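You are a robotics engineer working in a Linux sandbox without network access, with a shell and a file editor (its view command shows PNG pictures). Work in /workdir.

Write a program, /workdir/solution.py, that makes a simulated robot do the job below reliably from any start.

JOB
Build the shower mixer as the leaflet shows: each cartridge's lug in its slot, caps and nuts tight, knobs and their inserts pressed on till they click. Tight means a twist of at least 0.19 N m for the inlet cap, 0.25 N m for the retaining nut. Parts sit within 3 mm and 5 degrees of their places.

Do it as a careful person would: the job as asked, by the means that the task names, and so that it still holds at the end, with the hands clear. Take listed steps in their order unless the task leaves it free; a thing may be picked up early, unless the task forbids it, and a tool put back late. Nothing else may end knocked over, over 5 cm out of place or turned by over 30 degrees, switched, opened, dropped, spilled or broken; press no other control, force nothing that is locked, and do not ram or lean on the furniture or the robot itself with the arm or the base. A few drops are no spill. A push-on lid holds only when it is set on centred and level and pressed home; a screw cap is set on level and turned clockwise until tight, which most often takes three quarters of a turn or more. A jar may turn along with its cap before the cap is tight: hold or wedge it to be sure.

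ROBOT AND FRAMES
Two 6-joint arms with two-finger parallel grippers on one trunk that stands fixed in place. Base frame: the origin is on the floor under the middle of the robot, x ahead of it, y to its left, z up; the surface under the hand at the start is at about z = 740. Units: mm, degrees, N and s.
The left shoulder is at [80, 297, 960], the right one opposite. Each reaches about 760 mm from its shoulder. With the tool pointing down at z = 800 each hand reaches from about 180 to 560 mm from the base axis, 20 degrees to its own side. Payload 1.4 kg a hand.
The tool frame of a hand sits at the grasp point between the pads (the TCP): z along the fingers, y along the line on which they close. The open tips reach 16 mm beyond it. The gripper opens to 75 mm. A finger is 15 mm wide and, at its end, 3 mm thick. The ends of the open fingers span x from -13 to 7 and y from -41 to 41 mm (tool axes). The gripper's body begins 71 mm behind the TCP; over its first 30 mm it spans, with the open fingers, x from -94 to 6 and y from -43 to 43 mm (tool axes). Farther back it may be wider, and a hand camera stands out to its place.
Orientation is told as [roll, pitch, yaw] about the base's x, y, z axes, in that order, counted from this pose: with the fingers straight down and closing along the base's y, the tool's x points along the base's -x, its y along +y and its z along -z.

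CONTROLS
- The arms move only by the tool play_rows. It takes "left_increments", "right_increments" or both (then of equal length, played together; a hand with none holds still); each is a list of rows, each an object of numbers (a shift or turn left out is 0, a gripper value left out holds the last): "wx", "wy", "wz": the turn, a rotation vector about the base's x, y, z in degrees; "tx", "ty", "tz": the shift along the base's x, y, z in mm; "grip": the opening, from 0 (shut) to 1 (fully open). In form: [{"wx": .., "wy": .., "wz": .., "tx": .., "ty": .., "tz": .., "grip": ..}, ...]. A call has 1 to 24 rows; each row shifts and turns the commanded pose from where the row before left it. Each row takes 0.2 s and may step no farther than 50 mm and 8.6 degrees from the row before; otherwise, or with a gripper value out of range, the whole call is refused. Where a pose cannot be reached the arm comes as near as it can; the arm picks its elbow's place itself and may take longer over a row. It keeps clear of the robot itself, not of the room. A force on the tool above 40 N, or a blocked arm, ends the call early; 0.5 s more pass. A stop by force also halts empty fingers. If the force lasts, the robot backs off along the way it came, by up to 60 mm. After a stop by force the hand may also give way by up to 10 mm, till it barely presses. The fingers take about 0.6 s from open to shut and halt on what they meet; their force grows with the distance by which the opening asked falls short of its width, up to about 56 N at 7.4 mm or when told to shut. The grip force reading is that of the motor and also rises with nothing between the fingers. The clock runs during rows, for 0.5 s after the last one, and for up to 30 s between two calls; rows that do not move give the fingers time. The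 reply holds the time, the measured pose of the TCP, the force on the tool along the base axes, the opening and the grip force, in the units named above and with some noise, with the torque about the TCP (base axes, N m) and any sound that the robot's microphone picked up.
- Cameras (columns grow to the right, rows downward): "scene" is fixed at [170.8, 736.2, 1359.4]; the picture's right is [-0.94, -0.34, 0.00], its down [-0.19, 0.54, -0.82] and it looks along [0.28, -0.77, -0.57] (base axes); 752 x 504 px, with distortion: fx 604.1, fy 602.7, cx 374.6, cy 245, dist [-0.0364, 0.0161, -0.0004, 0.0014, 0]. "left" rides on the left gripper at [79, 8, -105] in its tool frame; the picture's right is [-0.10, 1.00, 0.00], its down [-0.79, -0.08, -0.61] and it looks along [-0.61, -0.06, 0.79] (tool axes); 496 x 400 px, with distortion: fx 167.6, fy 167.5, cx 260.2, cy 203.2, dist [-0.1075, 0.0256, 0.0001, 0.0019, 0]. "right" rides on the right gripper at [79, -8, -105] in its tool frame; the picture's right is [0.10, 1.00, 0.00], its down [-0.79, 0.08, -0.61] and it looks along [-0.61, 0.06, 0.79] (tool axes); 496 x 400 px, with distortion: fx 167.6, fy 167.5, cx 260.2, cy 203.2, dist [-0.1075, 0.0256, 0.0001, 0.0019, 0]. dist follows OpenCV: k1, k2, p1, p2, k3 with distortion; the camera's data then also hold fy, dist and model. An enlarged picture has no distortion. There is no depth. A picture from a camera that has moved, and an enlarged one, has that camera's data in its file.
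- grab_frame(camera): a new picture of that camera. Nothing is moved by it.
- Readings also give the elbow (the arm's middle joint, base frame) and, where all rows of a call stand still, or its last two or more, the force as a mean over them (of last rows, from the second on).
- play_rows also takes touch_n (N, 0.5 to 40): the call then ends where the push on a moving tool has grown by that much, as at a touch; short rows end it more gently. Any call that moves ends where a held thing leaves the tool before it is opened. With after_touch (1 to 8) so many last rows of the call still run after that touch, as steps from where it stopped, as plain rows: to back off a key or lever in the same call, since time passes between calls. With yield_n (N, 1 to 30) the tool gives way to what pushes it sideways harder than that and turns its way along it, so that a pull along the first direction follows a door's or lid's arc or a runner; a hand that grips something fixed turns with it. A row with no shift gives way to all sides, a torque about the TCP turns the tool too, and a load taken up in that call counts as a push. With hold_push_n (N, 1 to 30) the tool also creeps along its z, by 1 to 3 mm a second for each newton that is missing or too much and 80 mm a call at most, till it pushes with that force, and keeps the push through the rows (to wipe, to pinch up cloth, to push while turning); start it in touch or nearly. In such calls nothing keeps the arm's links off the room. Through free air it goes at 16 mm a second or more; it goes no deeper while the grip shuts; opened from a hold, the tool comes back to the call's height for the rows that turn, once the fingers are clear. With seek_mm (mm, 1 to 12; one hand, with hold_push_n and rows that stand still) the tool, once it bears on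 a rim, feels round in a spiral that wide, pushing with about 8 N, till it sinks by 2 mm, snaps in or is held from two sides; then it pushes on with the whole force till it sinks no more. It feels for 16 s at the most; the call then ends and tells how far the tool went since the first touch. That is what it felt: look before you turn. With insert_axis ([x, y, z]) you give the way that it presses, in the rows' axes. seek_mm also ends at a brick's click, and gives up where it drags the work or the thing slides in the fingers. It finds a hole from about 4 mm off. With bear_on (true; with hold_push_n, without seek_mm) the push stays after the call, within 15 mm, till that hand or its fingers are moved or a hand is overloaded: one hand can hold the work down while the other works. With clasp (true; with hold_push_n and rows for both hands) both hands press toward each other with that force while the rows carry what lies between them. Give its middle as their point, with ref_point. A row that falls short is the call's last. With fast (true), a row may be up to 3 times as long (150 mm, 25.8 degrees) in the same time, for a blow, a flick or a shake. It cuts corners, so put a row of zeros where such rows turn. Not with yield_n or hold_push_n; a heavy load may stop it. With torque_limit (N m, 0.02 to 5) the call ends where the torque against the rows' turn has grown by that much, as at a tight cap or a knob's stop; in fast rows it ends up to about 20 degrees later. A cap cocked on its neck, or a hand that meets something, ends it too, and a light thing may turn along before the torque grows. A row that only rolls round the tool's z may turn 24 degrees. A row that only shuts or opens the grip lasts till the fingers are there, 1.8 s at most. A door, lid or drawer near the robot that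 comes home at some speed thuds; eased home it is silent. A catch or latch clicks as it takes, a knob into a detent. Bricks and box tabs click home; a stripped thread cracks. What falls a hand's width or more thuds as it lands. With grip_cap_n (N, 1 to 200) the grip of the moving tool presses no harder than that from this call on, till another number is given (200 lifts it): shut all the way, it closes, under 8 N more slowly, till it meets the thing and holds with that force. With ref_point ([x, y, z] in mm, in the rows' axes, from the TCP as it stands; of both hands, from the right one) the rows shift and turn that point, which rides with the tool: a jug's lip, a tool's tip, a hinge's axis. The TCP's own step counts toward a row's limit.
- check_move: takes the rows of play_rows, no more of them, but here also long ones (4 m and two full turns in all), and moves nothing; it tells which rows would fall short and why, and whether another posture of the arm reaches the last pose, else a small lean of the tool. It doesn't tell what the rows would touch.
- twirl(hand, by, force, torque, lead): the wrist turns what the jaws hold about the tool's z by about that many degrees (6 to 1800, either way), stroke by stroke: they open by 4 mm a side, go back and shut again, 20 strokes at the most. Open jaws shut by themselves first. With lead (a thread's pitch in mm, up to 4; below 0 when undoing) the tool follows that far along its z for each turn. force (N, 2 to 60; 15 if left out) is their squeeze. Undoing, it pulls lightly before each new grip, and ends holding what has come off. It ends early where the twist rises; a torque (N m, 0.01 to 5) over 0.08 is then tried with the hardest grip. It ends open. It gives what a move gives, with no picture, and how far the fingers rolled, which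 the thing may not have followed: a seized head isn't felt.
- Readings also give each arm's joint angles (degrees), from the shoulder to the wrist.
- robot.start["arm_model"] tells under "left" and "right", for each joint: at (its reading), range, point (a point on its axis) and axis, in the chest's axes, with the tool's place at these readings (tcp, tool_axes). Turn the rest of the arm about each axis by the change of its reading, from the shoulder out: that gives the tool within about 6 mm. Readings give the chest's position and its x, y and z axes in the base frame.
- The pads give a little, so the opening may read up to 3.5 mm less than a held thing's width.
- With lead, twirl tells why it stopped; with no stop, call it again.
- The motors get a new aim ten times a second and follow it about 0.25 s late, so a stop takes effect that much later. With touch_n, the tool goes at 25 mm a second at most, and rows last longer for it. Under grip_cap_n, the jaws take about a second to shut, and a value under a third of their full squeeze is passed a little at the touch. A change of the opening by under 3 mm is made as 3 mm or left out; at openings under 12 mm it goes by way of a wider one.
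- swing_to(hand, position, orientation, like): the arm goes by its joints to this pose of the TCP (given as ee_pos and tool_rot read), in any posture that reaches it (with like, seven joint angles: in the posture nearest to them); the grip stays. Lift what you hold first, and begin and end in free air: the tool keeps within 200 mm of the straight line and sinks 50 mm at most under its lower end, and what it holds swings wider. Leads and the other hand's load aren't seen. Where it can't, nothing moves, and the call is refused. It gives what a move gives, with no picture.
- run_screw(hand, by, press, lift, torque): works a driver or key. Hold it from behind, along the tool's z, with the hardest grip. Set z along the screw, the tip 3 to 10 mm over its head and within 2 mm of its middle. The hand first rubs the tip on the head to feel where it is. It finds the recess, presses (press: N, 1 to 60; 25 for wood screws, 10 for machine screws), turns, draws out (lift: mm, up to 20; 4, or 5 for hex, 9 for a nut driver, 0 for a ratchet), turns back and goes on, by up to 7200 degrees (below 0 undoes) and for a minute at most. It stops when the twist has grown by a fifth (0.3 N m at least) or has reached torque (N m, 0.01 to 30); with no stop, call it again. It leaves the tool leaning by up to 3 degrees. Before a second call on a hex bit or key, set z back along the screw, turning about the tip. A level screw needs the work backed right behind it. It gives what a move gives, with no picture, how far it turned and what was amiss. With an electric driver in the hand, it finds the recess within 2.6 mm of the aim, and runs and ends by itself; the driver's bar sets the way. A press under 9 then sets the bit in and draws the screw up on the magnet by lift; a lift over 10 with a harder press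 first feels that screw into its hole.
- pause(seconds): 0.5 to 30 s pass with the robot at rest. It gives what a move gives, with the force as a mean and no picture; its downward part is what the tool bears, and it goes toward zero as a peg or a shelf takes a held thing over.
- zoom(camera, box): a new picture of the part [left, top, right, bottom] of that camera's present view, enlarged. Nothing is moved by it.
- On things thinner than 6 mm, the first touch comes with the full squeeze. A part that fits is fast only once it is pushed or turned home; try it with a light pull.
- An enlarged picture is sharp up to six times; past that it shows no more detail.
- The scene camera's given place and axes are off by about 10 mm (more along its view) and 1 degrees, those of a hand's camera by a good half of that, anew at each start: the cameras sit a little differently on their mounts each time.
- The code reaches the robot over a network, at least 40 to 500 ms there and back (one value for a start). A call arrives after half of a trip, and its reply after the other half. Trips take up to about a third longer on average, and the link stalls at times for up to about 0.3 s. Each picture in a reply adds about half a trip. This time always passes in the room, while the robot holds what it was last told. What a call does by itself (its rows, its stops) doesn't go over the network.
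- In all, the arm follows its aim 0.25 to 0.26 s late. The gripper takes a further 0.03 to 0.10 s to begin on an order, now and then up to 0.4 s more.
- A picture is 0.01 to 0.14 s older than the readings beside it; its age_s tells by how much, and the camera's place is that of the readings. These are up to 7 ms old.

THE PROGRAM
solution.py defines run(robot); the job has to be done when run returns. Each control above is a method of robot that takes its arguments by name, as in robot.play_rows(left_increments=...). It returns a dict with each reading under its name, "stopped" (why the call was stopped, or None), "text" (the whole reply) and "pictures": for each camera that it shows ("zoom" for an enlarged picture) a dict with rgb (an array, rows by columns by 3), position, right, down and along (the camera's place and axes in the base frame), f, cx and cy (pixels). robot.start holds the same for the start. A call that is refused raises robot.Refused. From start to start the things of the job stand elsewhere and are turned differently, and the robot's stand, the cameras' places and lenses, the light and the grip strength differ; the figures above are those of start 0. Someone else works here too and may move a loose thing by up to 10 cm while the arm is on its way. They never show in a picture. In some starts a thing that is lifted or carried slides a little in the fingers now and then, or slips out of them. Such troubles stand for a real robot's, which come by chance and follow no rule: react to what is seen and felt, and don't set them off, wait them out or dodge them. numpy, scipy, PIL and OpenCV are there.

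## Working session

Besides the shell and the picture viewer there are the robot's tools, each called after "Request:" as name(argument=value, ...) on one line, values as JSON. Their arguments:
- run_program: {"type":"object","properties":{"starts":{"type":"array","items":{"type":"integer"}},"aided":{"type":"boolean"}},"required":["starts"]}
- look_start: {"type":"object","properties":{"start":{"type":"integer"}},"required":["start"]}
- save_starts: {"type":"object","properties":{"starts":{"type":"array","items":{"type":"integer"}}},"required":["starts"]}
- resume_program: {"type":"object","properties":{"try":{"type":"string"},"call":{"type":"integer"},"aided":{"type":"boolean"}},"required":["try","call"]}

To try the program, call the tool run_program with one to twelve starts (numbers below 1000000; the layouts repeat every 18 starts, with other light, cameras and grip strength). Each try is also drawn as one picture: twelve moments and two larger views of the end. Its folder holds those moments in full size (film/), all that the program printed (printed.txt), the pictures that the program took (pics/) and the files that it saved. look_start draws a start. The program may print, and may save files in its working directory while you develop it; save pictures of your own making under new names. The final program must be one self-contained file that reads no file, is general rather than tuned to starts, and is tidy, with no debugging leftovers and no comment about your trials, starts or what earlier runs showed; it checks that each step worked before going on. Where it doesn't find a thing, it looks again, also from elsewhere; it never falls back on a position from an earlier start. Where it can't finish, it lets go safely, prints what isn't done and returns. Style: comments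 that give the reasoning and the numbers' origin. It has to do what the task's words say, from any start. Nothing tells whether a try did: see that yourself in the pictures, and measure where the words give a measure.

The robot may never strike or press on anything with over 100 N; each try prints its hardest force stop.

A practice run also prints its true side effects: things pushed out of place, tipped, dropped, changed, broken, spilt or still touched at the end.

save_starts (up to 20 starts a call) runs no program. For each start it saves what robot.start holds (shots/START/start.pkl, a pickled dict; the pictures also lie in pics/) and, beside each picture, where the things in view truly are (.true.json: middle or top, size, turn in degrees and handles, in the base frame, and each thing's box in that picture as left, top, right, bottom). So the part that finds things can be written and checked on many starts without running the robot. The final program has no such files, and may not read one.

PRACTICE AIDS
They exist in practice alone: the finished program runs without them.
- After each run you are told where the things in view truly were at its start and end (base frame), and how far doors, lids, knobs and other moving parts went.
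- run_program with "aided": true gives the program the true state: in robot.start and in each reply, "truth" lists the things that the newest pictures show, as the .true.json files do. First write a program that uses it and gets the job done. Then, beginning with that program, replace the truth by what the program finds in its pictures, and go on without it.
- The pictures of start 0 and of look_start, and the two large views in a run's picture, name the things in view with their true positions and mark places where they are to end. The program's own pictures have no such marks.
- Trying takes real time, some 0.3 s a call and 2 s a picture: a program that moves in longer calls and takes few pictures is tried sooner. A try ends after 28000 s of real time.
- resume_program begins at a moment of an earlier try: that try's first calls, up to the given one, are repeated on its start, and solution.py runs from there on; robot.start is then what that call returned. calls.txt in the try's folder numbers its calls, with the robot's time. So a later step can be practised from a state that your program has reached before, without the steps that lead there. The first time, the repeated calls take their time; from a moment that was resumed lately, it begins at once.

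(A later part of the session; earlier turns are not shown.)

Request:
run_program(starts=[1,3,5,8,12,13,14,15,16], aided=true)

```text
start 1: the program ran to its end; ended at 42 s after 48 calls; force stops 0; side effects: none; picture: runs/033_start1/film.png
truly, at the start (base frame, mm): check valve middle [587.0, -49.0, 748.0], turned -37.0 degrees; inlet filter middle [295.0, 68.0, 747.0], turned -144.0 degrees; check valve middle [505.0, 279.0, 748.0], turned -19.0 degrees; inlet filter middle [358.0, 154.0, 747.0], turned 105.0 degrees; thermostatic cartridge middle [617.0, 290.0, 780.0], turned 101.0 degrees; trim sleeve middle [322.0, 253.0, 761.0], turned -141.0 degrees; diverter cartridge middle [349.0, -132.0, 774.0], turned 76.0 degrees; trim sleeve middle [418.0, -178.0, 761.0], turned -86.0 degrees; temperature stop ring middle [316.0, 4.0, 745.0], turned -165.0 degrees; face plate middle [417.0, 5.0, 744.0], turned -90.0 degrees; inlet cap middle [368.0, -267.0, 750.0], turned -32.0 degrees; inlet cap middle [326.0, -67.0, 750.0], turned 88.0 degrees; retaining nut middle [592.0, 228.0, 746.0], turned 86.0 degrees; temperature knob middle [446.0, 242.0, 756.0], turned 83.0 degrees; knob insert middle [357.0, 114.0, 748.0], turned 2.0 degrees; retaining nut middle [440.0, -240.0, 746.0], turned 85.0 degrees
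truly, at the end (base frame, mm): check valve middle [587.0, -49.0, 748.0], turned -37.0 degrees; inlet filter middle [295.0, 68.0, 747.0], turned -144.0 degrees; check valve middle [505.0, 279.0, 748.0], turned -19.0 degrees; inlet filter middle [358.0, 154.0, 747.0], turned 105.0 degrees; thermostatic cartridge middle [617.0, 290.0, 780.0], turned 101.0 degrees; trim sleeve middle [322.0, 253.0, 761.0], turned -141.0 degrees; diverter cartridge middle [349.0, -132.0, 774.0], turned 76.0 degrees; trim sleeve middle [418.0, -178.0, 761.0], turned -86.0 degrees; temperature stop ring middle [316.0, 4.0, 745.0], turned -165.0 degrees; face plate middle [417.0, 5.0, 744.0], turned -90.0 degrees; inlet cap middle [368.0, -267.0, 750.0], turned -32.0 degrees; inlet cap middle [326.0, -67.0, 750.0], turned 88.0 degrees; retaining nut middle [592.0, 228.0, 746.0], turned 86.0 degrees; temperature knob middle [446.0, 242.0, 756.0], turned 83.0 degrees; knob insert middle [357.0, 114.0, 748.0], turned 2.0 degrees; retaining nut middle [440.0, -240.0, 746.0], turned 85.0 degrees

start 3: the program ran to its end; ended at 56 s after 48 calls; force stops 0; side effects: none; picture: runs/033_start3/film.png
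truly, at the start (base frame, mm): check valve middle [625.0, 294.0, 748.0], turned 44.0 degrees; inlet filter middle [327.0, 3.0, 747.0], turned 143.0 degrees; check valve middle [632.0, 13.0, 748.0], turned 25.0 degrees; inlet filter middle [475.0, 257.0, 747.0], turned -87.0 degrees; thermostatic cartridge middle [494.0, 44.0, 780.0], turned 130.0 degrees; trim sleeve middle [556.0, 251.0, 761.0], turned 29.0 degrees; diverter cartridge middle [677.0, -209.0, 774.0], turned -166.0 degrees; trim sleeve middle [541.0, -267.0, 761.0], turned -92.0 degrees; temperature stop ring middle [622.0, 216.0, 745.0], turned 93.0 degrees; face plate middle [412.0, 40.0, 744.0], turned -82.0 degrees; inlet cap middle [488.0, -139.0, 750.0], turned 80.0 degrees; inlet cap middle [368.0, -199.0, 750.0], turned -91.0 degrees; retaining nut middle [482.0, 201.0, 746.0], turned 120.0 degrees; temperature knob middle [414.0, 285.0, 756.0], turned 10.0 degrees; knob insert middle [358.0, 214.0, 748.0], turned -16.0 degrees; retaining nut middle [570.0, -189.0, 746.0], turned -180.0 degrees
truly, at the end (base frame, mm): check valve middle [625.0, 294.0, 748.0], turned 44.0 degrees; inlet filter middle [327.0, 3.0, 747.0], turned 143.0 degrees; check valve middle [632.0, 13.0, 748.0], turned 25.0 degrees; inlet filter middle [475.0, 257.0, 747.0], turned -87.0 degrees; thermostatic cartridge middle [494.0, 44.0, 780.0], turned 130.0 degrees; trim sleeve middle [556.0, 251.0, 761.0], turned 29.0 degrees; diverter cartridge middle [677.0, -209.0, 774.0], turned -166.0 degrees; trim sleeve middle [541.0, -267.0, 761.0], turned -92.0 degrees; temperature stop ring middle [622.0, 216.0, 745.0], turned 93.0 degrees; face plate middle [412.0, 40.0, 744.0], turned -82.0 degrees; inlet cap middle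 [488.0, -139.0, 750.0], turned 80.0 degrees; inlet cap middle [368.0, -199.0, 750.0], turned -91.0 degrees; retaining nut middle [482.0, 201.0, 746.0], turned 120.0 degrees; temperature knob middle [414.0, 285.0, 756.0], turned 10.0 degrees; knob insert middle [358.0, 214.0, 748.0], turned -16.0 degrees; retaining nut middle [570.0, -189.0, 746.0], turned -180.0 degrees

start 5: the program ran to its end; ended at 42 s after 48 calls; force stops 0; side effects: none; picture: runs/033_start5/film.png
truly, at the start (base frame, mm): check valve middle [512.0, 193.0, 748.0], turned 2.0 degrees; inlet filter middle [416.0, -331.0, 747.0], turned 8.0 degrees; check valve middle [547.0, 122.0, 748.0], turned -6.0 degrees; inlet filter middle [331.0, -43.0, 747.0], turned 118.0 degrees; thermostatic cartridge middle [482.0, 48.0, 780.0], turned -83.0 degrees; trim sleeve middle [687.0, 232.0, 761.0], turned 107.0 degrees; diverter cartridge middle [362.0, -207.0, 774.0], turned -5.0 degrees; trim sleeve middle [524.0, -334.0, 761.0], turned 15.0 degrees; temperature stop ring middle [407.0, 207.0, 745.0], turned -89.0 degrees; face plate middle [441.0, -131.0, 744.0], turned -85.0 degrees; inlet cap middle [643.0, -52.0, 750.0], turned 114.0 degrees; inlet cap middle [638.0, -122.0, 750.0], turned -128.0 degrees; retaining nut middle [612.0, 100.0, 746.0], turned 157.0 degrees; temperature knob middle [475.0, 126.0, 756.0], turned -43.0 degrees; knob insert middle [614.0, 192.0, 748.0], turned 120.0 degrees; retaining nut middle [629.0, -267.0, 746.0], turned 112.0 degrees
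truly, at the end (base frame, mm): check valve middle [512.0, 193.0, 748.0], turned 2.0 degrees; inlet filter middle [416.0, -331.0, 747.0], turned 8.0 degrees; check valve middle [547.0, 122.0, 748.0], turned -6.0 degrees; inlet filter middle [331.0, -43.0, 747.0], turned 118.0 degrees; thermostatic cartridge middle [482.0, 48.0, 780.0], turned -83.0 degrees; trim sleeve middle [687.0, 232.0, 761.0], turned 107.0 degrees; diverter cartridge middle [362.0, -207.0, 774.0], turned -5.0 degrees; trim sleeve middle [524.0, -334.0, 761.0], turned 15.0 degrees; temperature stop ring middle [407.0, 207.0, 745.0], turned -89.0 degrees; face plate middle [441.0, -131.0, 744.0], turned -85.0 degrees; inlet cap middle [643.0, -52.0, 750.0], turned 114.0 degrees; inlet cap middle [638.0, -122.0, 750.0], turned -128.0 degrees; retaining nut middle [612.0, 100.0, 746.0], turned 157.0 degrees; temperature knob middle [475.0, 126.0, 756.0], turned -43.0 degrees; knob insert middle [614.0, 192.0, 748.0], turned 120.0 degrees; retaining nut middle [629.0, -267.0, 746.0], turned 112.0 degrees

start 8: the program ran to its end; ended at 45 s after 48 calls; force stops 0; side effects: none; picture: runs/033_start8/film.png
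truly, at the start (base frame, mm): check valve middle [443.0, 126.0, 748.0], turned 4.0 degrees; inlet filter middle [334.0, -180.0, 747.0], turned -99.0 degrees; check valve middle [282.0, 54.0, 748.0], turned 67.0 degrees; inlet filter middle [524.0, 216.0, 747.0], turned -73.0 degrees; thermostatic cartridge middle [585.0, 14.0, 780.0], turned 175.0 degrees; trim sleeve middle [256.0, 238.0, 761.0], turned 160.0 degrees; diverter cartridge middle [580.0, -159.0, 774.0], turned 145.0 degrees; trim sleeve middle [465.0, -127.0, 761.0], turned -65.0 degrees; temperature stop ring middle [322.0, 192.0, 745.0], turned 51.0 degrees; face plate middle [363.0, -6.0, 744.0], turned -101.0 degrees; inlet cap middle [275.0, -12.0, 750.0], turned -142.0 degrees; inlet cap middle [378.0, -243.0, 750.0], turned -60.0 degrees; retaining nut middle [604.0, 287.0, 746.0], turned -179.0 degrees; temperature knob middle [403.0, 268.0, 756.0], turned 108.0 degrees; knob insert middle [395.0, 144.0, 748.0], turned 99.0 degrees; retaining nut middle [394.0, -165.0, 746.0], turned -2.0 degrees
truly, at the end (base frame, mm): check valve middle [443.0, 126.0, 748.0], turned 4.0 degrees; inlet filter middle [334.0, -180.0, 747.0], turned -99.0 degrees; check valve middle [282.0, 54.0, 748.0], turned 67.0 degrees; inlet filter middle [524.0, 216.0, 747.0], turned -73.0 degrees; thermostatic cartridge middle [585.0, 14.0, 780.0], turned 175.0 degrees; trim sleeve middle [256.0, 238.0, 761.0], turned 160.0 degrees; diverter cartridge middle [580.0, -159.0, 774.0], turned 145.0 degrees; trim sleeve middle [465.0, -127.0, 761.0], turned -65.0 degrees; temperature stop ring middle [322.0, 192.0, 745.0], turned 51.0 degrees; face plate middle [363.0, -6.0, 744.0], turned -101.0 degrees; inlet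 cap middle [275.0, -12.0, 750.0], turned -142.0 degrees; inlet cap middle [378.0, -243.0, 750.0], turned -60.0 degrees; retaining nut middle [604.0, 287.0, 746.0], turned -179.0 degrees; temperature knob middle [403.0, 268.0, 756.0], turned 108.0 degrees; knob insert middle [395.0, 144.0, 748.0], turned 99.0 degrees; retaining nut middle [394.0, -165.0, 746.0], turned -2.0 degrees

start 12: the program ran to its end; ended at 42 s after 48 calls; force stops 0; side effects: none; picture: runs/033_start12/film.png
truly, at the start (base frame, mm): check valve middle [463.0, -14.0, 748.0], turned 18.0 degrees; inlet filter middle [518.0, -445.0, 747.0], turned 167.0 degrees; check valve middle [379.0, -33.0, 748.0], turned -57.0 degrees; inlet filter middle [457.0, -331.0, 747.0], turned -37.0 degrees; thermostatic cartridge middle [370.0, -132.0, 780.0], turned -162.0 degrees; trim sleeve middle [582.0, 68.0, 761.0], turned -73.0 degrees; diverter cartridge middle [670.0, -420.0, 774.0], turned 111.0 degrees; trim sleeve middle [310.0, -439.0, 761.0], turned 123.0 degrees; temperature stop ring middle [701.0, 124.0, 745.0], turned -76.0 degrees; face plate middle [450.0, -160.0, 744.0], turned -90.0 degrees; inlet cap middle [371.0, -324.0, 750.0], turned -147.0 degrees; inlet cap middle [310.0, -31.0, 750.0], turned 101.0 degrees; retaining nut middle [501.0, 136.0, 746.0], turned -79.0 degrees; temperature knob middle [449.0, 56.0, 756.0], turned -49.0 degrees; knob insert middle [510.0, -76.0, 748.0], turned 12.0 degrees; retaining nut middle [512.0, -364.0, 746.0], turned -13.0 degrees
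truly, at the end (base frame, mm): check valve middle [463.0, -14.0, 748.0], turned 18.0 degrees; inlet filter middle [518.0, -445.0, 747.0], turned 167.0 degrees; check valve middle [379.0, -33.0, 748.0], turned -57.0 degrees; inlet filter middle [457.0, -331.0, 747.0], turned -37.0 degrees; thermostatic cartridge middle [370.0, -132.0, 780.0], turned -162.0 degrees; trim sleeve middle [582.0, 68.0, 761.0], turned -73.0 degrees; diverter cartridge middle [670.0, -420.0, 774.0], turned 111.0 degrees; trim sleeve middle [310.0, -439.0, 761.0], turned 123.0 degrees; temperature stop ring middle [701.0, 124.0, 745.0], turned -76.0 degrees; face plate middle [450.0, -160.0, 744.0], turned -90.0 degrees; inlet cap middle [371.0, -324.0, 750.0], turned -147.0 degrees; inlet cap middle [310.0, -31.0, 750.0], turned 101.0 degrees; retaining nut middle [501.0, 136.0, 746.0], turned -79.0 degrees; temperature knob middle [449.0, 56.0, 756.0], turned -49.0 degrees; knob insert middle [510.0, -76.0, 748.0], turned 12.0 degrees; retaining nut middle [512.0, -364.0, 746.0], turned -13.0 degrees

start 13: the program ran to its end; ended at 52 s after 48 calls; force stops 0; side effects: none; picture: runs/033_start13/film.png
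truly, at the start (base frame, mm): check valve middle [332.0, -16.0, 748.0], turned 89.0 degrees; inlet filter middle [567.0, 209.0, 747.0], turned -12.0 degrees; check valve middle [471.0, -86.0, 748.0], turned -136.0 degrees; inlet filter middle [394.0, -156.0, 747.0], turned -35.0 degrees; thermostatic cartridge middle [451.0, 326.0, 780.0], turned 75.0 degrees; trim sleeve middle [625.0, 258.0, 761.0], turned 179.0 degrees; diverter cartridge middle [351.0, -213.0, 774.0], turned 59.0 degrees; trim sleeve middle [595.0, -151.0, 761.0], turned -153.0 degrees; temperature stop ring middle [428.0, 259.0, 745.0], turned 95.0 degrees; face plate middle [443.0, 89.0, 744.0], turned -95.0 degrees; inlet cap middle [343.0, 112.0, 750.0], turned -46.0 degrees; inlet cap middle [360.0, -59.0, 750.0], turned -162.0 degrees; retaining nut middle [359.0, 242.0, 746.0], turned 111.0 degrees; temperature knob middle [701.0, 313.0, 756.0], turned -47.0 degrees; knob insert middle [548.0, 296.0, 748.0], turned 120.0 degrees; retaining nut middle [637.0, -2.0, 746.0], turned 65.0 degrees
truly, at the end (base frame, mm): check valve middle [332.0, -16.0, 748.0], turned 89.0 degrees; inlet filter middle [567.0, 209.0, 747.0], turned -12.0 degrees; check valve middle [471.0, -86.0, 748.0], turned -136.0 degrees; inlet filter middle [394.0, -156.0, 747.0], turned -35.0 degrees; thermostatic cartridge middle [451.0, 326.0, 780.0], turned 75.0 degrees; trim sleeve middle [625.0, 258.0, 761.0], turned 179.0 degrees; diverter cartridge middle [351.0, -213.0, 774.0], turned 59.0 degrees; trim sleeve middle [595.0, -151.0, 761.0], turned -153.0 degrees; temperature stop ring middle [428.0, 259.0, 745.0], turned 95.0 degrees; face plate middle [443.0, 89.0, 744.0], turned -95.0 degrees; inlet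 cap middle [343.0, 112.0, 750.0], turned -46.0 degrees; inlet cap middle [360.0, -59.0, 750.0], turned -162.0 degrees; retaining nut middle [359.0, 242.0, 746.0], turned 111.0 degrees; temperature knob middle [701.0, 313.0, 756.0], turned -47.0 degrees; knob insert middle [548.0, 296.0, 748.0], turned 120.0 degrees; retaining nut middle [637.0, -2.0, 746.0], turned 65.0 degrees

start 14: the program ran to its end; ended at 51 s after 48 calls; force stops 0; side effects: none; picture: runs/033_start14/film.png
truly, at the start (base frame, mm): check valve middle [312.0, 80.0, 748.0], turned -77.0 degrees; inlet filter middle [422.0, -354.0, 747.0], turned -109.0 degrees; check valve middle [324.0, -40.0, 748.0], turned -64.0 degrees; inlet filter middle [319.0, 18.0, 747.0], turned 93.0 degrees; thermostatic cartridge middle [297.0, 222.0, 780.0], turned -127.0 degrees; trim sleeve middle [496.0, 127.0, 761.0], turned -134.0 degrees; diverter cartridge middle [419.0, -299.0, 774.0], turned 151.0 degrees; trim sleeve middle [530.0, -255.0, 761.0], turned -96.0 degrees; temperature stop ring middle [658.0, 214.0, 745.0], turned 74.0 degrees; face plate middle [402.0, -58.0, 744.0], turned -93.0 degrees; inlet cap middle [323.0, -131.0, 750.0], turned -33.0 degrees; inlet cap middle [296.0, -211.0, 750.0], turned 100.0 degrees; retaining nut middle [395.0, 173.0, 746.0], turned 159.0 degrees; temperature knob middle [469.0, 210.0, 756.0], turned -63.0 degrees; knob insert middle [316.0, 170.0, 748.0], turned 167.0 degrees; retaining nut middle [564.0, -338.0, 746.0], turned 148.0 degrees
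truly, at the end (base frame, mm): check valve middle [312.0, 80.0, 748.0], turned -77.0 degrees; inlet filter middle [422.0, -354.0, 747.0], turned -109.0 degrees; check valve middle [324.0, -40.0, 748.0], turned -64.0 degrees; inlet filter middle [319.0, 18.0, 747.0], turned 93.0 degrees; thermostatic cartridge middle [297.0, 222.0, 780.0], turned -127.0 degrees; trim sleeve middle [496.0, 127.0, 761.0], turned -134.0 degrees; diverter cartridge middle [419.0, -299.0, 774.0], turned 151.0 degrees; trim sleeve middle [530.0, -255.0, 761.0], turned -96.0 degrees; temperature stop ring middle [658.0, 214.0, 745.0], turned 74.0 degrees; face plate middle [402.0, -58.0, 744.0], turned -93.0 degrees; inlet cap middle [323.0, -131.0, 750.0], turned -33.0 degrees; inlet cap middle [296.0, -211.0, 750.0], turned 100.0 degrees; retaining nut middle [395.0, 173.0, 746.0], turned 159.0 degrees; temperature knob middle [469.0, 210.0, 756.0], turned -63.0 degrees; knob insert middle [316.0, 170.0, 748.0], turned 167.0 degrees; retaining nut middle [564.0, -338.0, 746.0], turned 148.0 degrees

start 15: the program ran to its end; ended at 43 s after 48 calls; force stops 0; side effects: none; picture: runs/033_start15/film.png
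truly, at the start (base frame, mm): check valve middle [489.0, 306.0, 748.0], turned -24.0 degrees; inlet filter middle [335.0, 277.0, 747.0], turned 165.0 degrees; check valve middle [296.0, -86.0, 748.0], turned 166.0 degrees; inlet filter middle [374.0, 357.0, 747.0], turned 119.0 degrees; thermostatic cartridge middle [432.0, 267.0, 780.0], turned 172.0 degrees; trim sleeve middle [327.0, 221.0, 761.0], turned -108.0 degrees; diverter cartridge middle [548.0, -114.0, 774.0], turned -116.0 degrees; trim sleeve middle [498.0, -196.0, 761.0], turned -41.0 degrees; temperature stop ring middle [596.0, 140.0, 745.0], turned 92.0 degrees; face plate middle [411.0, 33.0, 744.0], turned 97.0 degrees; inlet cap middle [418.0, 210.0, 750.0], turned 153.0 degrees; inlet cap middle [306.0, -8.0, 750.0], turned 67.0 degrees; retaining nut middle [558.0, 275.0, 746.0], turned 110.0 degrees; temperature knob middle [594.0, 356.0, 756.0], turned 67.0 degrees; knob insert middle [464.0, 382.0, 748.0], turned -20.0 degrees; retaining nut middle [304.0, -146.0, 746.0], turned -119.0 degrees
truly, at the end (base frame, mm): check valve middle [489.0, 306.0, 748.0], turned -24.0 degrees; inlet filter middle [335.0, 277.0, 747.0], turned 165.0 degrees; check valve middle [296.0, -86.0, 748.0], turned 166.0 degrees; inlet filter middle [374.0, 357.0, 747.0], turned 119.0 degrees; thermostatic cartridge middle [432.0, 267.0, 780.0], turned 172.0 degrees; trim sleeve middle [327.0, 221.0, 761.0], turned -108.0 degrees; diverter cartridge middle [548.0, -114.0, 774.0], turned -116.0 degrees; trim sleeve middle [498.0, -196.0, 761.0], turned -41.0 degrees; temperature stop ring middle [596.0, 140.0, 745.0], turned 92.0 degrees; face plate middle [411.0, 33.0, 744.0], turned 97.0 degrees;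 inlet cap middle [418.0, 210.0, 750.0], turned 153.0 degrees; inlet cap middle [306.0, -8.0, 750.0], turned 67.0 degrees; retaining nut middle [558.0, 275.0, 746.0], turned 110.0 degrees; temperature knob middle [594.0, 356.0, 756.0], turned 67.0 degrees; knob insert middle [464.0, 382.0, 748.0], turned -20.0 degrees; retaining nut middle [304.0, -146.0, 746.0], turned -119.0 degrees

start 16: the program ran to its end; ended at 40 s after 48 calls; force stops 0; side effects: none; picture: runs/033_start16/film.png
truly, at the start (base frame, mm): check valve middle [393.0, 182.0, 748.0], turned 8.0 degrees; inlet filter middle [344.0, 166.0, 747.0], turned -113.0 degrees; check valve middle [395.0, 289.0, 748.0], turned 101.0 degrees; inlet filter middle [333.0, -318.0, 747.0], turned -33.0 degrees; thermostatic cartridge middle [296.0, 220.0, 780.0], turned -81.0 degrees; trim sleeve middle [576.0, 182.0, 761.0], turned -72.0 degrees; diverter cartridge middle [584.0, 3.0, 774.0], turned -146.0 degrees; trim sleeve middle [388.0, -156.0, 761.0], turned -86.0 degrees; temperature stop ring middle [437.0, 183.0, 745.0], turned 91.0 degrees; face plate middle [384.0, 7.0, 744.0], turned 87.0 degrees; inlet cap middle [369.0, 228.0, 750.0], turned -104.0 degrees; inlet cap middle [307.0, -33.0, 750.0], turned 54.0 degrees; retaining nut middle [294.0, 58.0, 746.0], turned -108.0 degrees; temperature knob middle [456.0, 243.0, 756.0], turned -94.0 degrees; knob insert middle [556.0, 243.0, 748.0], turned 20.0 degrees; retaining nut middle [315.0, -151.0, 746.0], turned -70.0 degrees
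truly, at the end (base frame, mm): check valve middle [393.0, 182.0, 748.0], turned 8.0 degrees; inlet filter middle [344.0, 166.0, 747.0], turned -113.0 degrees; check valve middle [395.0, 289.0, 748.0], turned 101.0 degrees; inlet filter middle [333.0, -318.0, 747.0], turned -33.0 degrees; thermostatic cartridge middle [296.0, 220.0, 780.0], turned -81.0 degrees; trim sleeve middle [576.0, 182.0, 761.0], turned -72.0 degrees; diverter cartridge middle [584.0, 3.0, 774.0], turned -146.0 degrees; trim sleeve middle [388.0, -156.0, 761.0], turned -86.0 degrees; temperature stop ring middle [437.0, 183.0, 745.0], turned 91.0 degrees; face plate middle [384.0, 7.0, 744.0], turned 87.0 degrees; inlet cap middle [369.0, 228.0, 750.0], turned -104.0 degrees; inlet cap middle [307.0, -33.0, 750.0], turned 54.0 degrees; retaining nut middle [294.0, 58.0, 746.0], turned -108.0 degrees; temperature knob middle [456.0, 243.0, 756.0], turned -94.0 degrees; knob insert middle [556.0, 243.0, 748.0], turned 20.0 degrees; retaining nut middle [315.0, -151.0, 746.0], turned -70.0 degrees
```

```bash
cd /workdir; wc -l src/*.py dev/*.py; for s in 1 3 5 8 12 13 14 15 16; do echo "== $s"; cat runs/033_start$s/log.txt | cut -c1-170; done
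```

```text
  117 src/01_geometry.py
  313 src/02_vision.py
   69 src/03_models.py
  259 src/04_hand.py
   44 src/05_survey.py
    8 dev/base.py
   25 dev/bundle.py
   30 dev/c1.py
    9 dev/dbg.py
   14 dev/e1.py
    9 dev/e2.py
   17 dev/e3.py
   12 dev/e4.py
   35 dev/e5.py
   27 dev/e6.py
   97 dev/edge.py
   35 dev/kin.py
   14 dev/lib.py
   17 dev/m1.py
   29 dev/m10.py
   21 dev/m11.py
   27 dev/m12.py
   25 dev/m13.py
   33 dev/m14.py
   24 dev/m2.py
    9 dev/m3.py
   17 dev/m4.py
   22 dev/m5.py
   19 dev/m6.py
    8 dev/m7.py
   13 dev/m8.py
   17 dev/m9.py
   12 dev/mont.py
   50 dev/mot.py
  161 dev/x.py
 1638 total
== 1
left 0.77 [-1.73, -0.48, 6.92, 0.11, 0.19, 0.11]
2.25 [482.86, 14.13, 0.0] 0.71
True
left A 0.7 1417 [0.46, 0.12, 1.07, 0.08, 0.46, -0.07]
left B 0.67 1333 [-3.77, -8.56, -4.72, 0.28, 1.48, 0.07]
left C 0.72 929 [-1.47, 2.48, -7.23, 0.08, 2.49, 0.03]
[-0.29, -2.36, 0.85, -1.23, 0.51, -2.03, 0.0, 0.16, -0.18, -0.06, 0.03, 0.0, -0.04, -0.07, -0.02, -0.07, -0.02, -0.12, -45.5, 26.6, 2.0, 0.05, -0.15, 1.88]
right 0.77 [-10.39, 2.95, 7.09, -0.07, 0.63, -0.16]
2.240000009536743 [536.0, 20.0, 0.0] 0.66
True
right A 0.66 1394 [0.18, -0.06, 0.31, 0.08, -0.36, -0.02]
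right B 0.66 1329 [3.0, -12.59, -2.61, -0.2, -1.67, 0.12]
right C 0.66 837 [5.32, -2.55, 4.44, 0.62, -0.96, -0.05]
[-0.53, 1.05, -0.96, 2.82, 1.06, -2.79, 0.0, -0.06, -0.03, 0.18, -0.14, 0.0, 0.06, 0.06, 0.06, 0.1, 0.05, -0.01, 21.43, 19.6, 1.02, -0.15, 0.15, 2.32]
== 3
left 0.76 [6.58, -1.66, -8.96, -0.44, 0.17, -0.5]
2.0899999141693115 [533.26, 71.76, 0.0] 0.69
True
left A 0.68 1421 [0.46, -0.64, 1.04, 0.21, 0.41, 0.32]
left B 0.65 1312 [-8.84, -19.06, -13.65, 0.38, 2.68, 0.19]
left C 0.72 1003 [-5.27, 3.45, -8.84, -0.16, 2.67, 0.24]
[-0.04, -2.52, 0.76, -1.91, -0.86, -4.19, 0.0, 0.18, -0.21, -0.02, 0.05, 0.0, -0.06, -0.06, -0.1, -0.28, -0.06, -0.12, -47.51, 36.26, 2.36, 0.08, -0.21, 2.32]
right 0.75 [-1.27, -2.3, 3.23, -0.03, -0.18, 0.52]
2.0899999141693115 [551.7, 25.69, -0.0] 0.7
True
right A 0.69 1436 [-0.01, -0.06, 0.25, 0.07, 0.02, 0.05]
right B 0.7 1341 [-3.93, 3.1, -8.23, -0.38, 0.79, -0.3]
right C 0.72 1029 [-3.79, 0.75, -2.47, 0.02, 1.22, -0.26]
[0.05, -1.31, 0.37, -0.18, 0.23, 2.06, -0.0, 0.09, -0.16, -0.02, 0.02, -0.0, -0.0, -0.03, -0.05, -0.14, -0.06, 0.1, -23.13, -19.89, 1.74, -0.08, -0.06, -1.74]
== 5
left 0.51 [0.58, 3.78, -5.28, -2.43, 1.88, 1.18]
1.7300000190734863 [552.0, -48.0, 0.0] 0.68
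True
left A 0.68 1445 [-0.09, -0.47, 0.06, 0.27, 0.19, 0.19]
left B 0.67 1326 [2.25, 6.3, -1.06, 1.53, -0.53, 0.08]
left C 0.72 1041 [10.1, 5.12, 1.15, 0.74, -0.53, 0.38]
[-0.08, -0.86, 0.22, -0.43, -0.36, 1.56, 0.0, 0.06, 0.04, 0.05, -0.32, 0.0, -0.08, 0.04, 0.12, 0.29, -0.32, 0.0, -14.79, 5.62, -0.6, -0.23, -0.25, -4.74]
right 0.76 [-3.23, -2.75, -5.05, 0.03, 0.11, 0.54]
2.049999952316284 [541.43, -75.6, -0.0] 0.64
True
right A 0.64 1453 [0.35, -0.84, 0.61, 0.18, 0.16, 0.26]
right B 0.65 1320 [1.11, 12.62, -8.64, 0.23, 1.59, 0.15]
right C 0.66 854 [-3.25, 1.09, -2.55, 0.37, 1.41, 0.23]
[0.35, -1.69, 0.46, -0.5, -0.44, 3.39, -0.0, 0.1, -0.09, 0.03, 0.09, -0.0, -0.01, -0.03, -0.04, -0.12, -0.11, 0.06, -31.94, -19.89, 2.36, -0.22, -0.13, -5.34]
== 8
left 0.76 [6.44, 0.53, -5.13, -0.43, -0.0, 0.2]
2.2699999809265137 [520.0, 28.0, 0.0] 0.72
True
left A 0.73 1411 [-0.18, 0.09, 0.22, -0.27, -0.0, -0.15]
left B 0.69 1351 [1.44, 4.26, -8.01, 0.58, 0.14, -0.14]
left C 0.72 1035 [-2.02, -2.06, 1.66, -0.34, 0.78, -0.24]
[-0.59, 0.06, -0.24, 1.13, 0.94, -3.29, -0.0, -0.0, -0.06, 0.08, -0.06, -0.0, 0.01, 0.0, -0.02, -0.08, 0.11, -0.04, 2.39, -4.4, 0.95, 0.16, -0.14, 5.79]
right 0.77 [-1.07, 1.0, 9.22, 0.13, 0.75, 0.18]
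2.200000047683716 [548.37, 71.05, 0.0] 0.68
True
right A 0.68 1448 [-1.25, 1.09, 0.52, 1.12, -0.41, 0.79]
right B 0.66 1355 [3.97, -6.39, -2.88, 0.4, -0.37, 0.09]
right C 0.68 849 [-6.14, 3.55, 5.44, 0.93, 0.41, 0.04]
[0.63, 3.83, -1.08, 2.23, -1.97, 2.18, -0.0, -0.18, -0.32, -0.05, 0.03, -0.0, -0.01, 0.04, -0.08, -0.26, -0.22, 0.06, 18.63, 23.29, 0.59, -0.58, 0.18, -7.57]
== 12
left 0.76 [2.19, 0.88, -2.87, -0.05, -0.0, -0.29]
2.200000047683716 [547.52, -105.35, 0.0] 0.65
True
left A 0.65 1404 [-0.04, -0.98, 0.72, 0.36, 0.06, 0.4]
left B 0.65 1340 [-15.45, -8.0, -17.84, 1.59, 2.14, 0.79]
left C 0.65 1218 [-4.28, -1.25, -3.94, 0.98, 1.83, 0.89]
[0.62, -2.11, 0.78, -0.56, -2.18, -3.93, 0.0, 0.19, -0.41, -0.11, -0.01, 0.0, -0.0, -0.07, -0.05, -0.11, -0.04, -0.18, -35.35, 57.95, 2.24, -0.08, -0.09, 2.03]
right 0.75 [-6.66, 0.64, 7.62, 0.19, 1.06, 0.46]
2.2799999713897705 [560.0, -160.0, 0.0] 0.64
True
right A 0.66 1321 [-0.05, -0.01, 0.28, -0.01, 0.07, 0.01]
right B 0.65 1334 [-4.35, 0.05, -12.27, -0.76, 0.37, 0.37]
right C 0.67 952 [-3.17, 0.4, 0.36, 0.18, 1.08, -0.01]
[-0.11, -1.14, -0.15, 0.24, 0.46, 0.75, -0.0, 0.09, -0.08, 0.19, -0.11, -0.0, 0.02, 0.0, -0.06, -0.23, -0.0, 0.06, -13.42, -4.73, 1.72, -0.16, -0.23, -1.27]
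== 13
left 0.76 [2.65, -2.22, -6.09, 0.22, 0.54, -0.12]
2.2200000286102295 [576.0, 24.0, 0.0] 0.68
True
left A 0.68 1455 [-0.12, -0.26, -0.24, -0.28, -0.02, -0.16]
left B 0.65 1361 [2.23, 5.66, -7.67, 0.51, -0.5, -0.26]
left C 0.7 922 [-1.58, -2.49, 5.81, -0.36, 0.18, -0.24]
[-0.39, 0.16, -0.45, 1.57, 0.8, -1.99, -0.0, -0.0, -0.04, 0.13, -0.07, -0.0, 0.0, 0.04, -0.02, -0.14, 0.12, -0.02, 8.24, -7.74, 1.08, 0.21, -0.04, 5.4]
right 0.76 [-5.18, 2.11, -2.43, -0.18, 0.16, 0.19]
2.0199999809265137 [627.02, 74.76, 0.0] 0.7
True
right A 0.69 1190 [-0.79, 1.23, 0.88, 1.14, -0.69, 0.96]
right B 0.68 1329 [4.64, -5.58, -4.1, 0.15, -1.37, 0.19]
right C 0.69 1022 [-6.79, 8.06, 11.87, 0.54, -0.36, 0.27]
[-0.53, 2.46, -0.92, 1.93, 0.53, 1.55, 0.0, -0.13, -0.06, 0.03, 0.03, 0.0, -0.06, 0.08, -0.04, -0.25, -0.25, -0.01, 50.47, 27.14, 0.68, -0.44, 0.13, -3.68]
== 14
left 0.75 [3.15, -2.55, 5.88, 0.09, 0.46, 0.11]
1.9600000381469727 [579.71, -116.05, 0.0] 0.67
True
left A 0.68 1427 [-0.65, -1.16, 1.58, -1.51, -0.91, -1.0]
left B 0.65 1355 [6.18, 7.57, -0.55, -0.86, -1.41, -0.61]
left C 0.7 881 [-5.46, -5.77, 10.64, -1.46, -0.96, -0.44]
[0.16, 3.93, -1.07, 1.97, 0.54, 0.07, -0.0, -0.24, -0.06, 0.0, 0.11, -0.0, 0.05, 0.08, -0.05, -0.18, 0.3, 0.06, 48.13, -48.57, -0.17, 0.51, 0.09, 2.03]
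right 0.77 [-0.74, 5.27, 8.07, -0.26, -0.21, -0.6]
2.119999885559082 [544.0, -40.0, 0.0] 0.7
True
right A 0.7 1428 [0.08, 0.27, 0.3, 0.15, -0.37, 0.03]
right B 0.69 1378 [1.72, -8.37, -4.97, -0.07, -0.63, 0.06]
right C 0.69 874 [0.74, 0.72, 2.39, 0.75, -0.25, 0.13]
[-0.11, 1.07, -0.61, 2.09, 0.38, 1.03, -0.0, -0.08, -0.03, 0.13, -0.01, -0.0, 0.01, 0.02, 0.01, 0.01, -0.12, 0.02, 25.7, 13.07, 0.82, -0.25, 0.04, -0.85]
== 15
left 0.75 [3.69, -3.29, -0.32, 0.24, 0.48, 0.57]
2.240000009536743 [516.0, 80.0, 0.0] 0.67
True
left A 0.68 1347 [-0.1, -0.06, 0.11, -0.02, -0.07, -0.01]
left B 0.64 1378 [-4.77, 6.71, -6.27, 0.92, -0.85, -0.45]
left C 0.67 921 [-0.88, -0.13, -0.83, -0.18, 0.48, -0.15]
[0.12, -0.67, -0.18, 0.93, -0.33, 0.82, -0.0, 0.06, -0.1, 0.07, -0.07, -0.0, -0.0, -0.01, -0.02, -0.04, 0.02, 0.0, -4.35, -2.01, 1.2, 0.08, -0.15, -2.31]
right 0.74 [-0.24, -1.94, -2.5, -0.09, 0.36, -0.25]
2.119999885559082 [505.04, 69.23, 0.0] 0.66
True
right A 0.65 1417 [0.25, 0.08, 0.12, 0.11, -0.1, 0.0]
right B 0.66 1385 [-4.6, 2.94, -7.15, -0.49, 0.93, -0.31]
right C 0.66 857 [-4.24, -1.04, -4.02, -0.15, 1.69, -0.32]
[0.11, -1.45, 0.52, -0.27, 0.24, 2.81, -0.0, 0.12, -0.23, -0.08, 0.03, -0.0, 0.03, -0.04, -0.07, -0.19, -0.02, 0.12, -20.79, -24.7, 1.94, -0.06, -0.02, -1.85]
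== 16
left 0.76 [-0.47, -3.96, 3.83, 0.51, 0.68, -0.15]
2.1500000953674316 [479.35, -15.17, -0.0] 0.69
True
left A 0.69 1413 [0.24, 0.01, 0.46, -0.07, 0.26, -0.06]
left B 0.67 1376 [-1.16, 2.51, 1.59, -0.21, -0.86, -0.34]
left C 0.71 1000 [1.76, 4.89, -2.67, -0.22, 1.0, 0.09]
[-0.93, -1.32, 0.02, 0.44, 2.41, 1.0, 0.0, 0.12, -0.12, 0.01, -0.08, 0.0, -0.08, -0.01, -0.02, -0.09, -0.09, -0.04, -39.51, 0.53, 1.14, 0.04, -0.04, -1.44]
right 0.76 [-1.9, 2.21, 3.78, 0.37, 0.41, -0.13]
2.2300000190734863 [547.67, 21.66, 0.0] 0.67
True
right A 0.68 1464 [-1.01, 1.21, 0.47, 1.05, -0.15, 0.84]
right B 0.67 1348 [7.05, -10.5, -3.83, 0.41, -0.48, 0.67]
right C 0.68 879 [-1.38, 2.9, 5.46, 1.08, -0.36, 0.75]
[0.83, 3.38, -0.97, 1.91, -2.35, 2.92, -0.0, -0.21, -0.13, 0.07, -0.02, -0.0, -0.02, 0.04, -0.01, -0.06, -0.24, -0.07, 23.68, 24.12, 0.66, -0.65, 0.1, -7.78]
```

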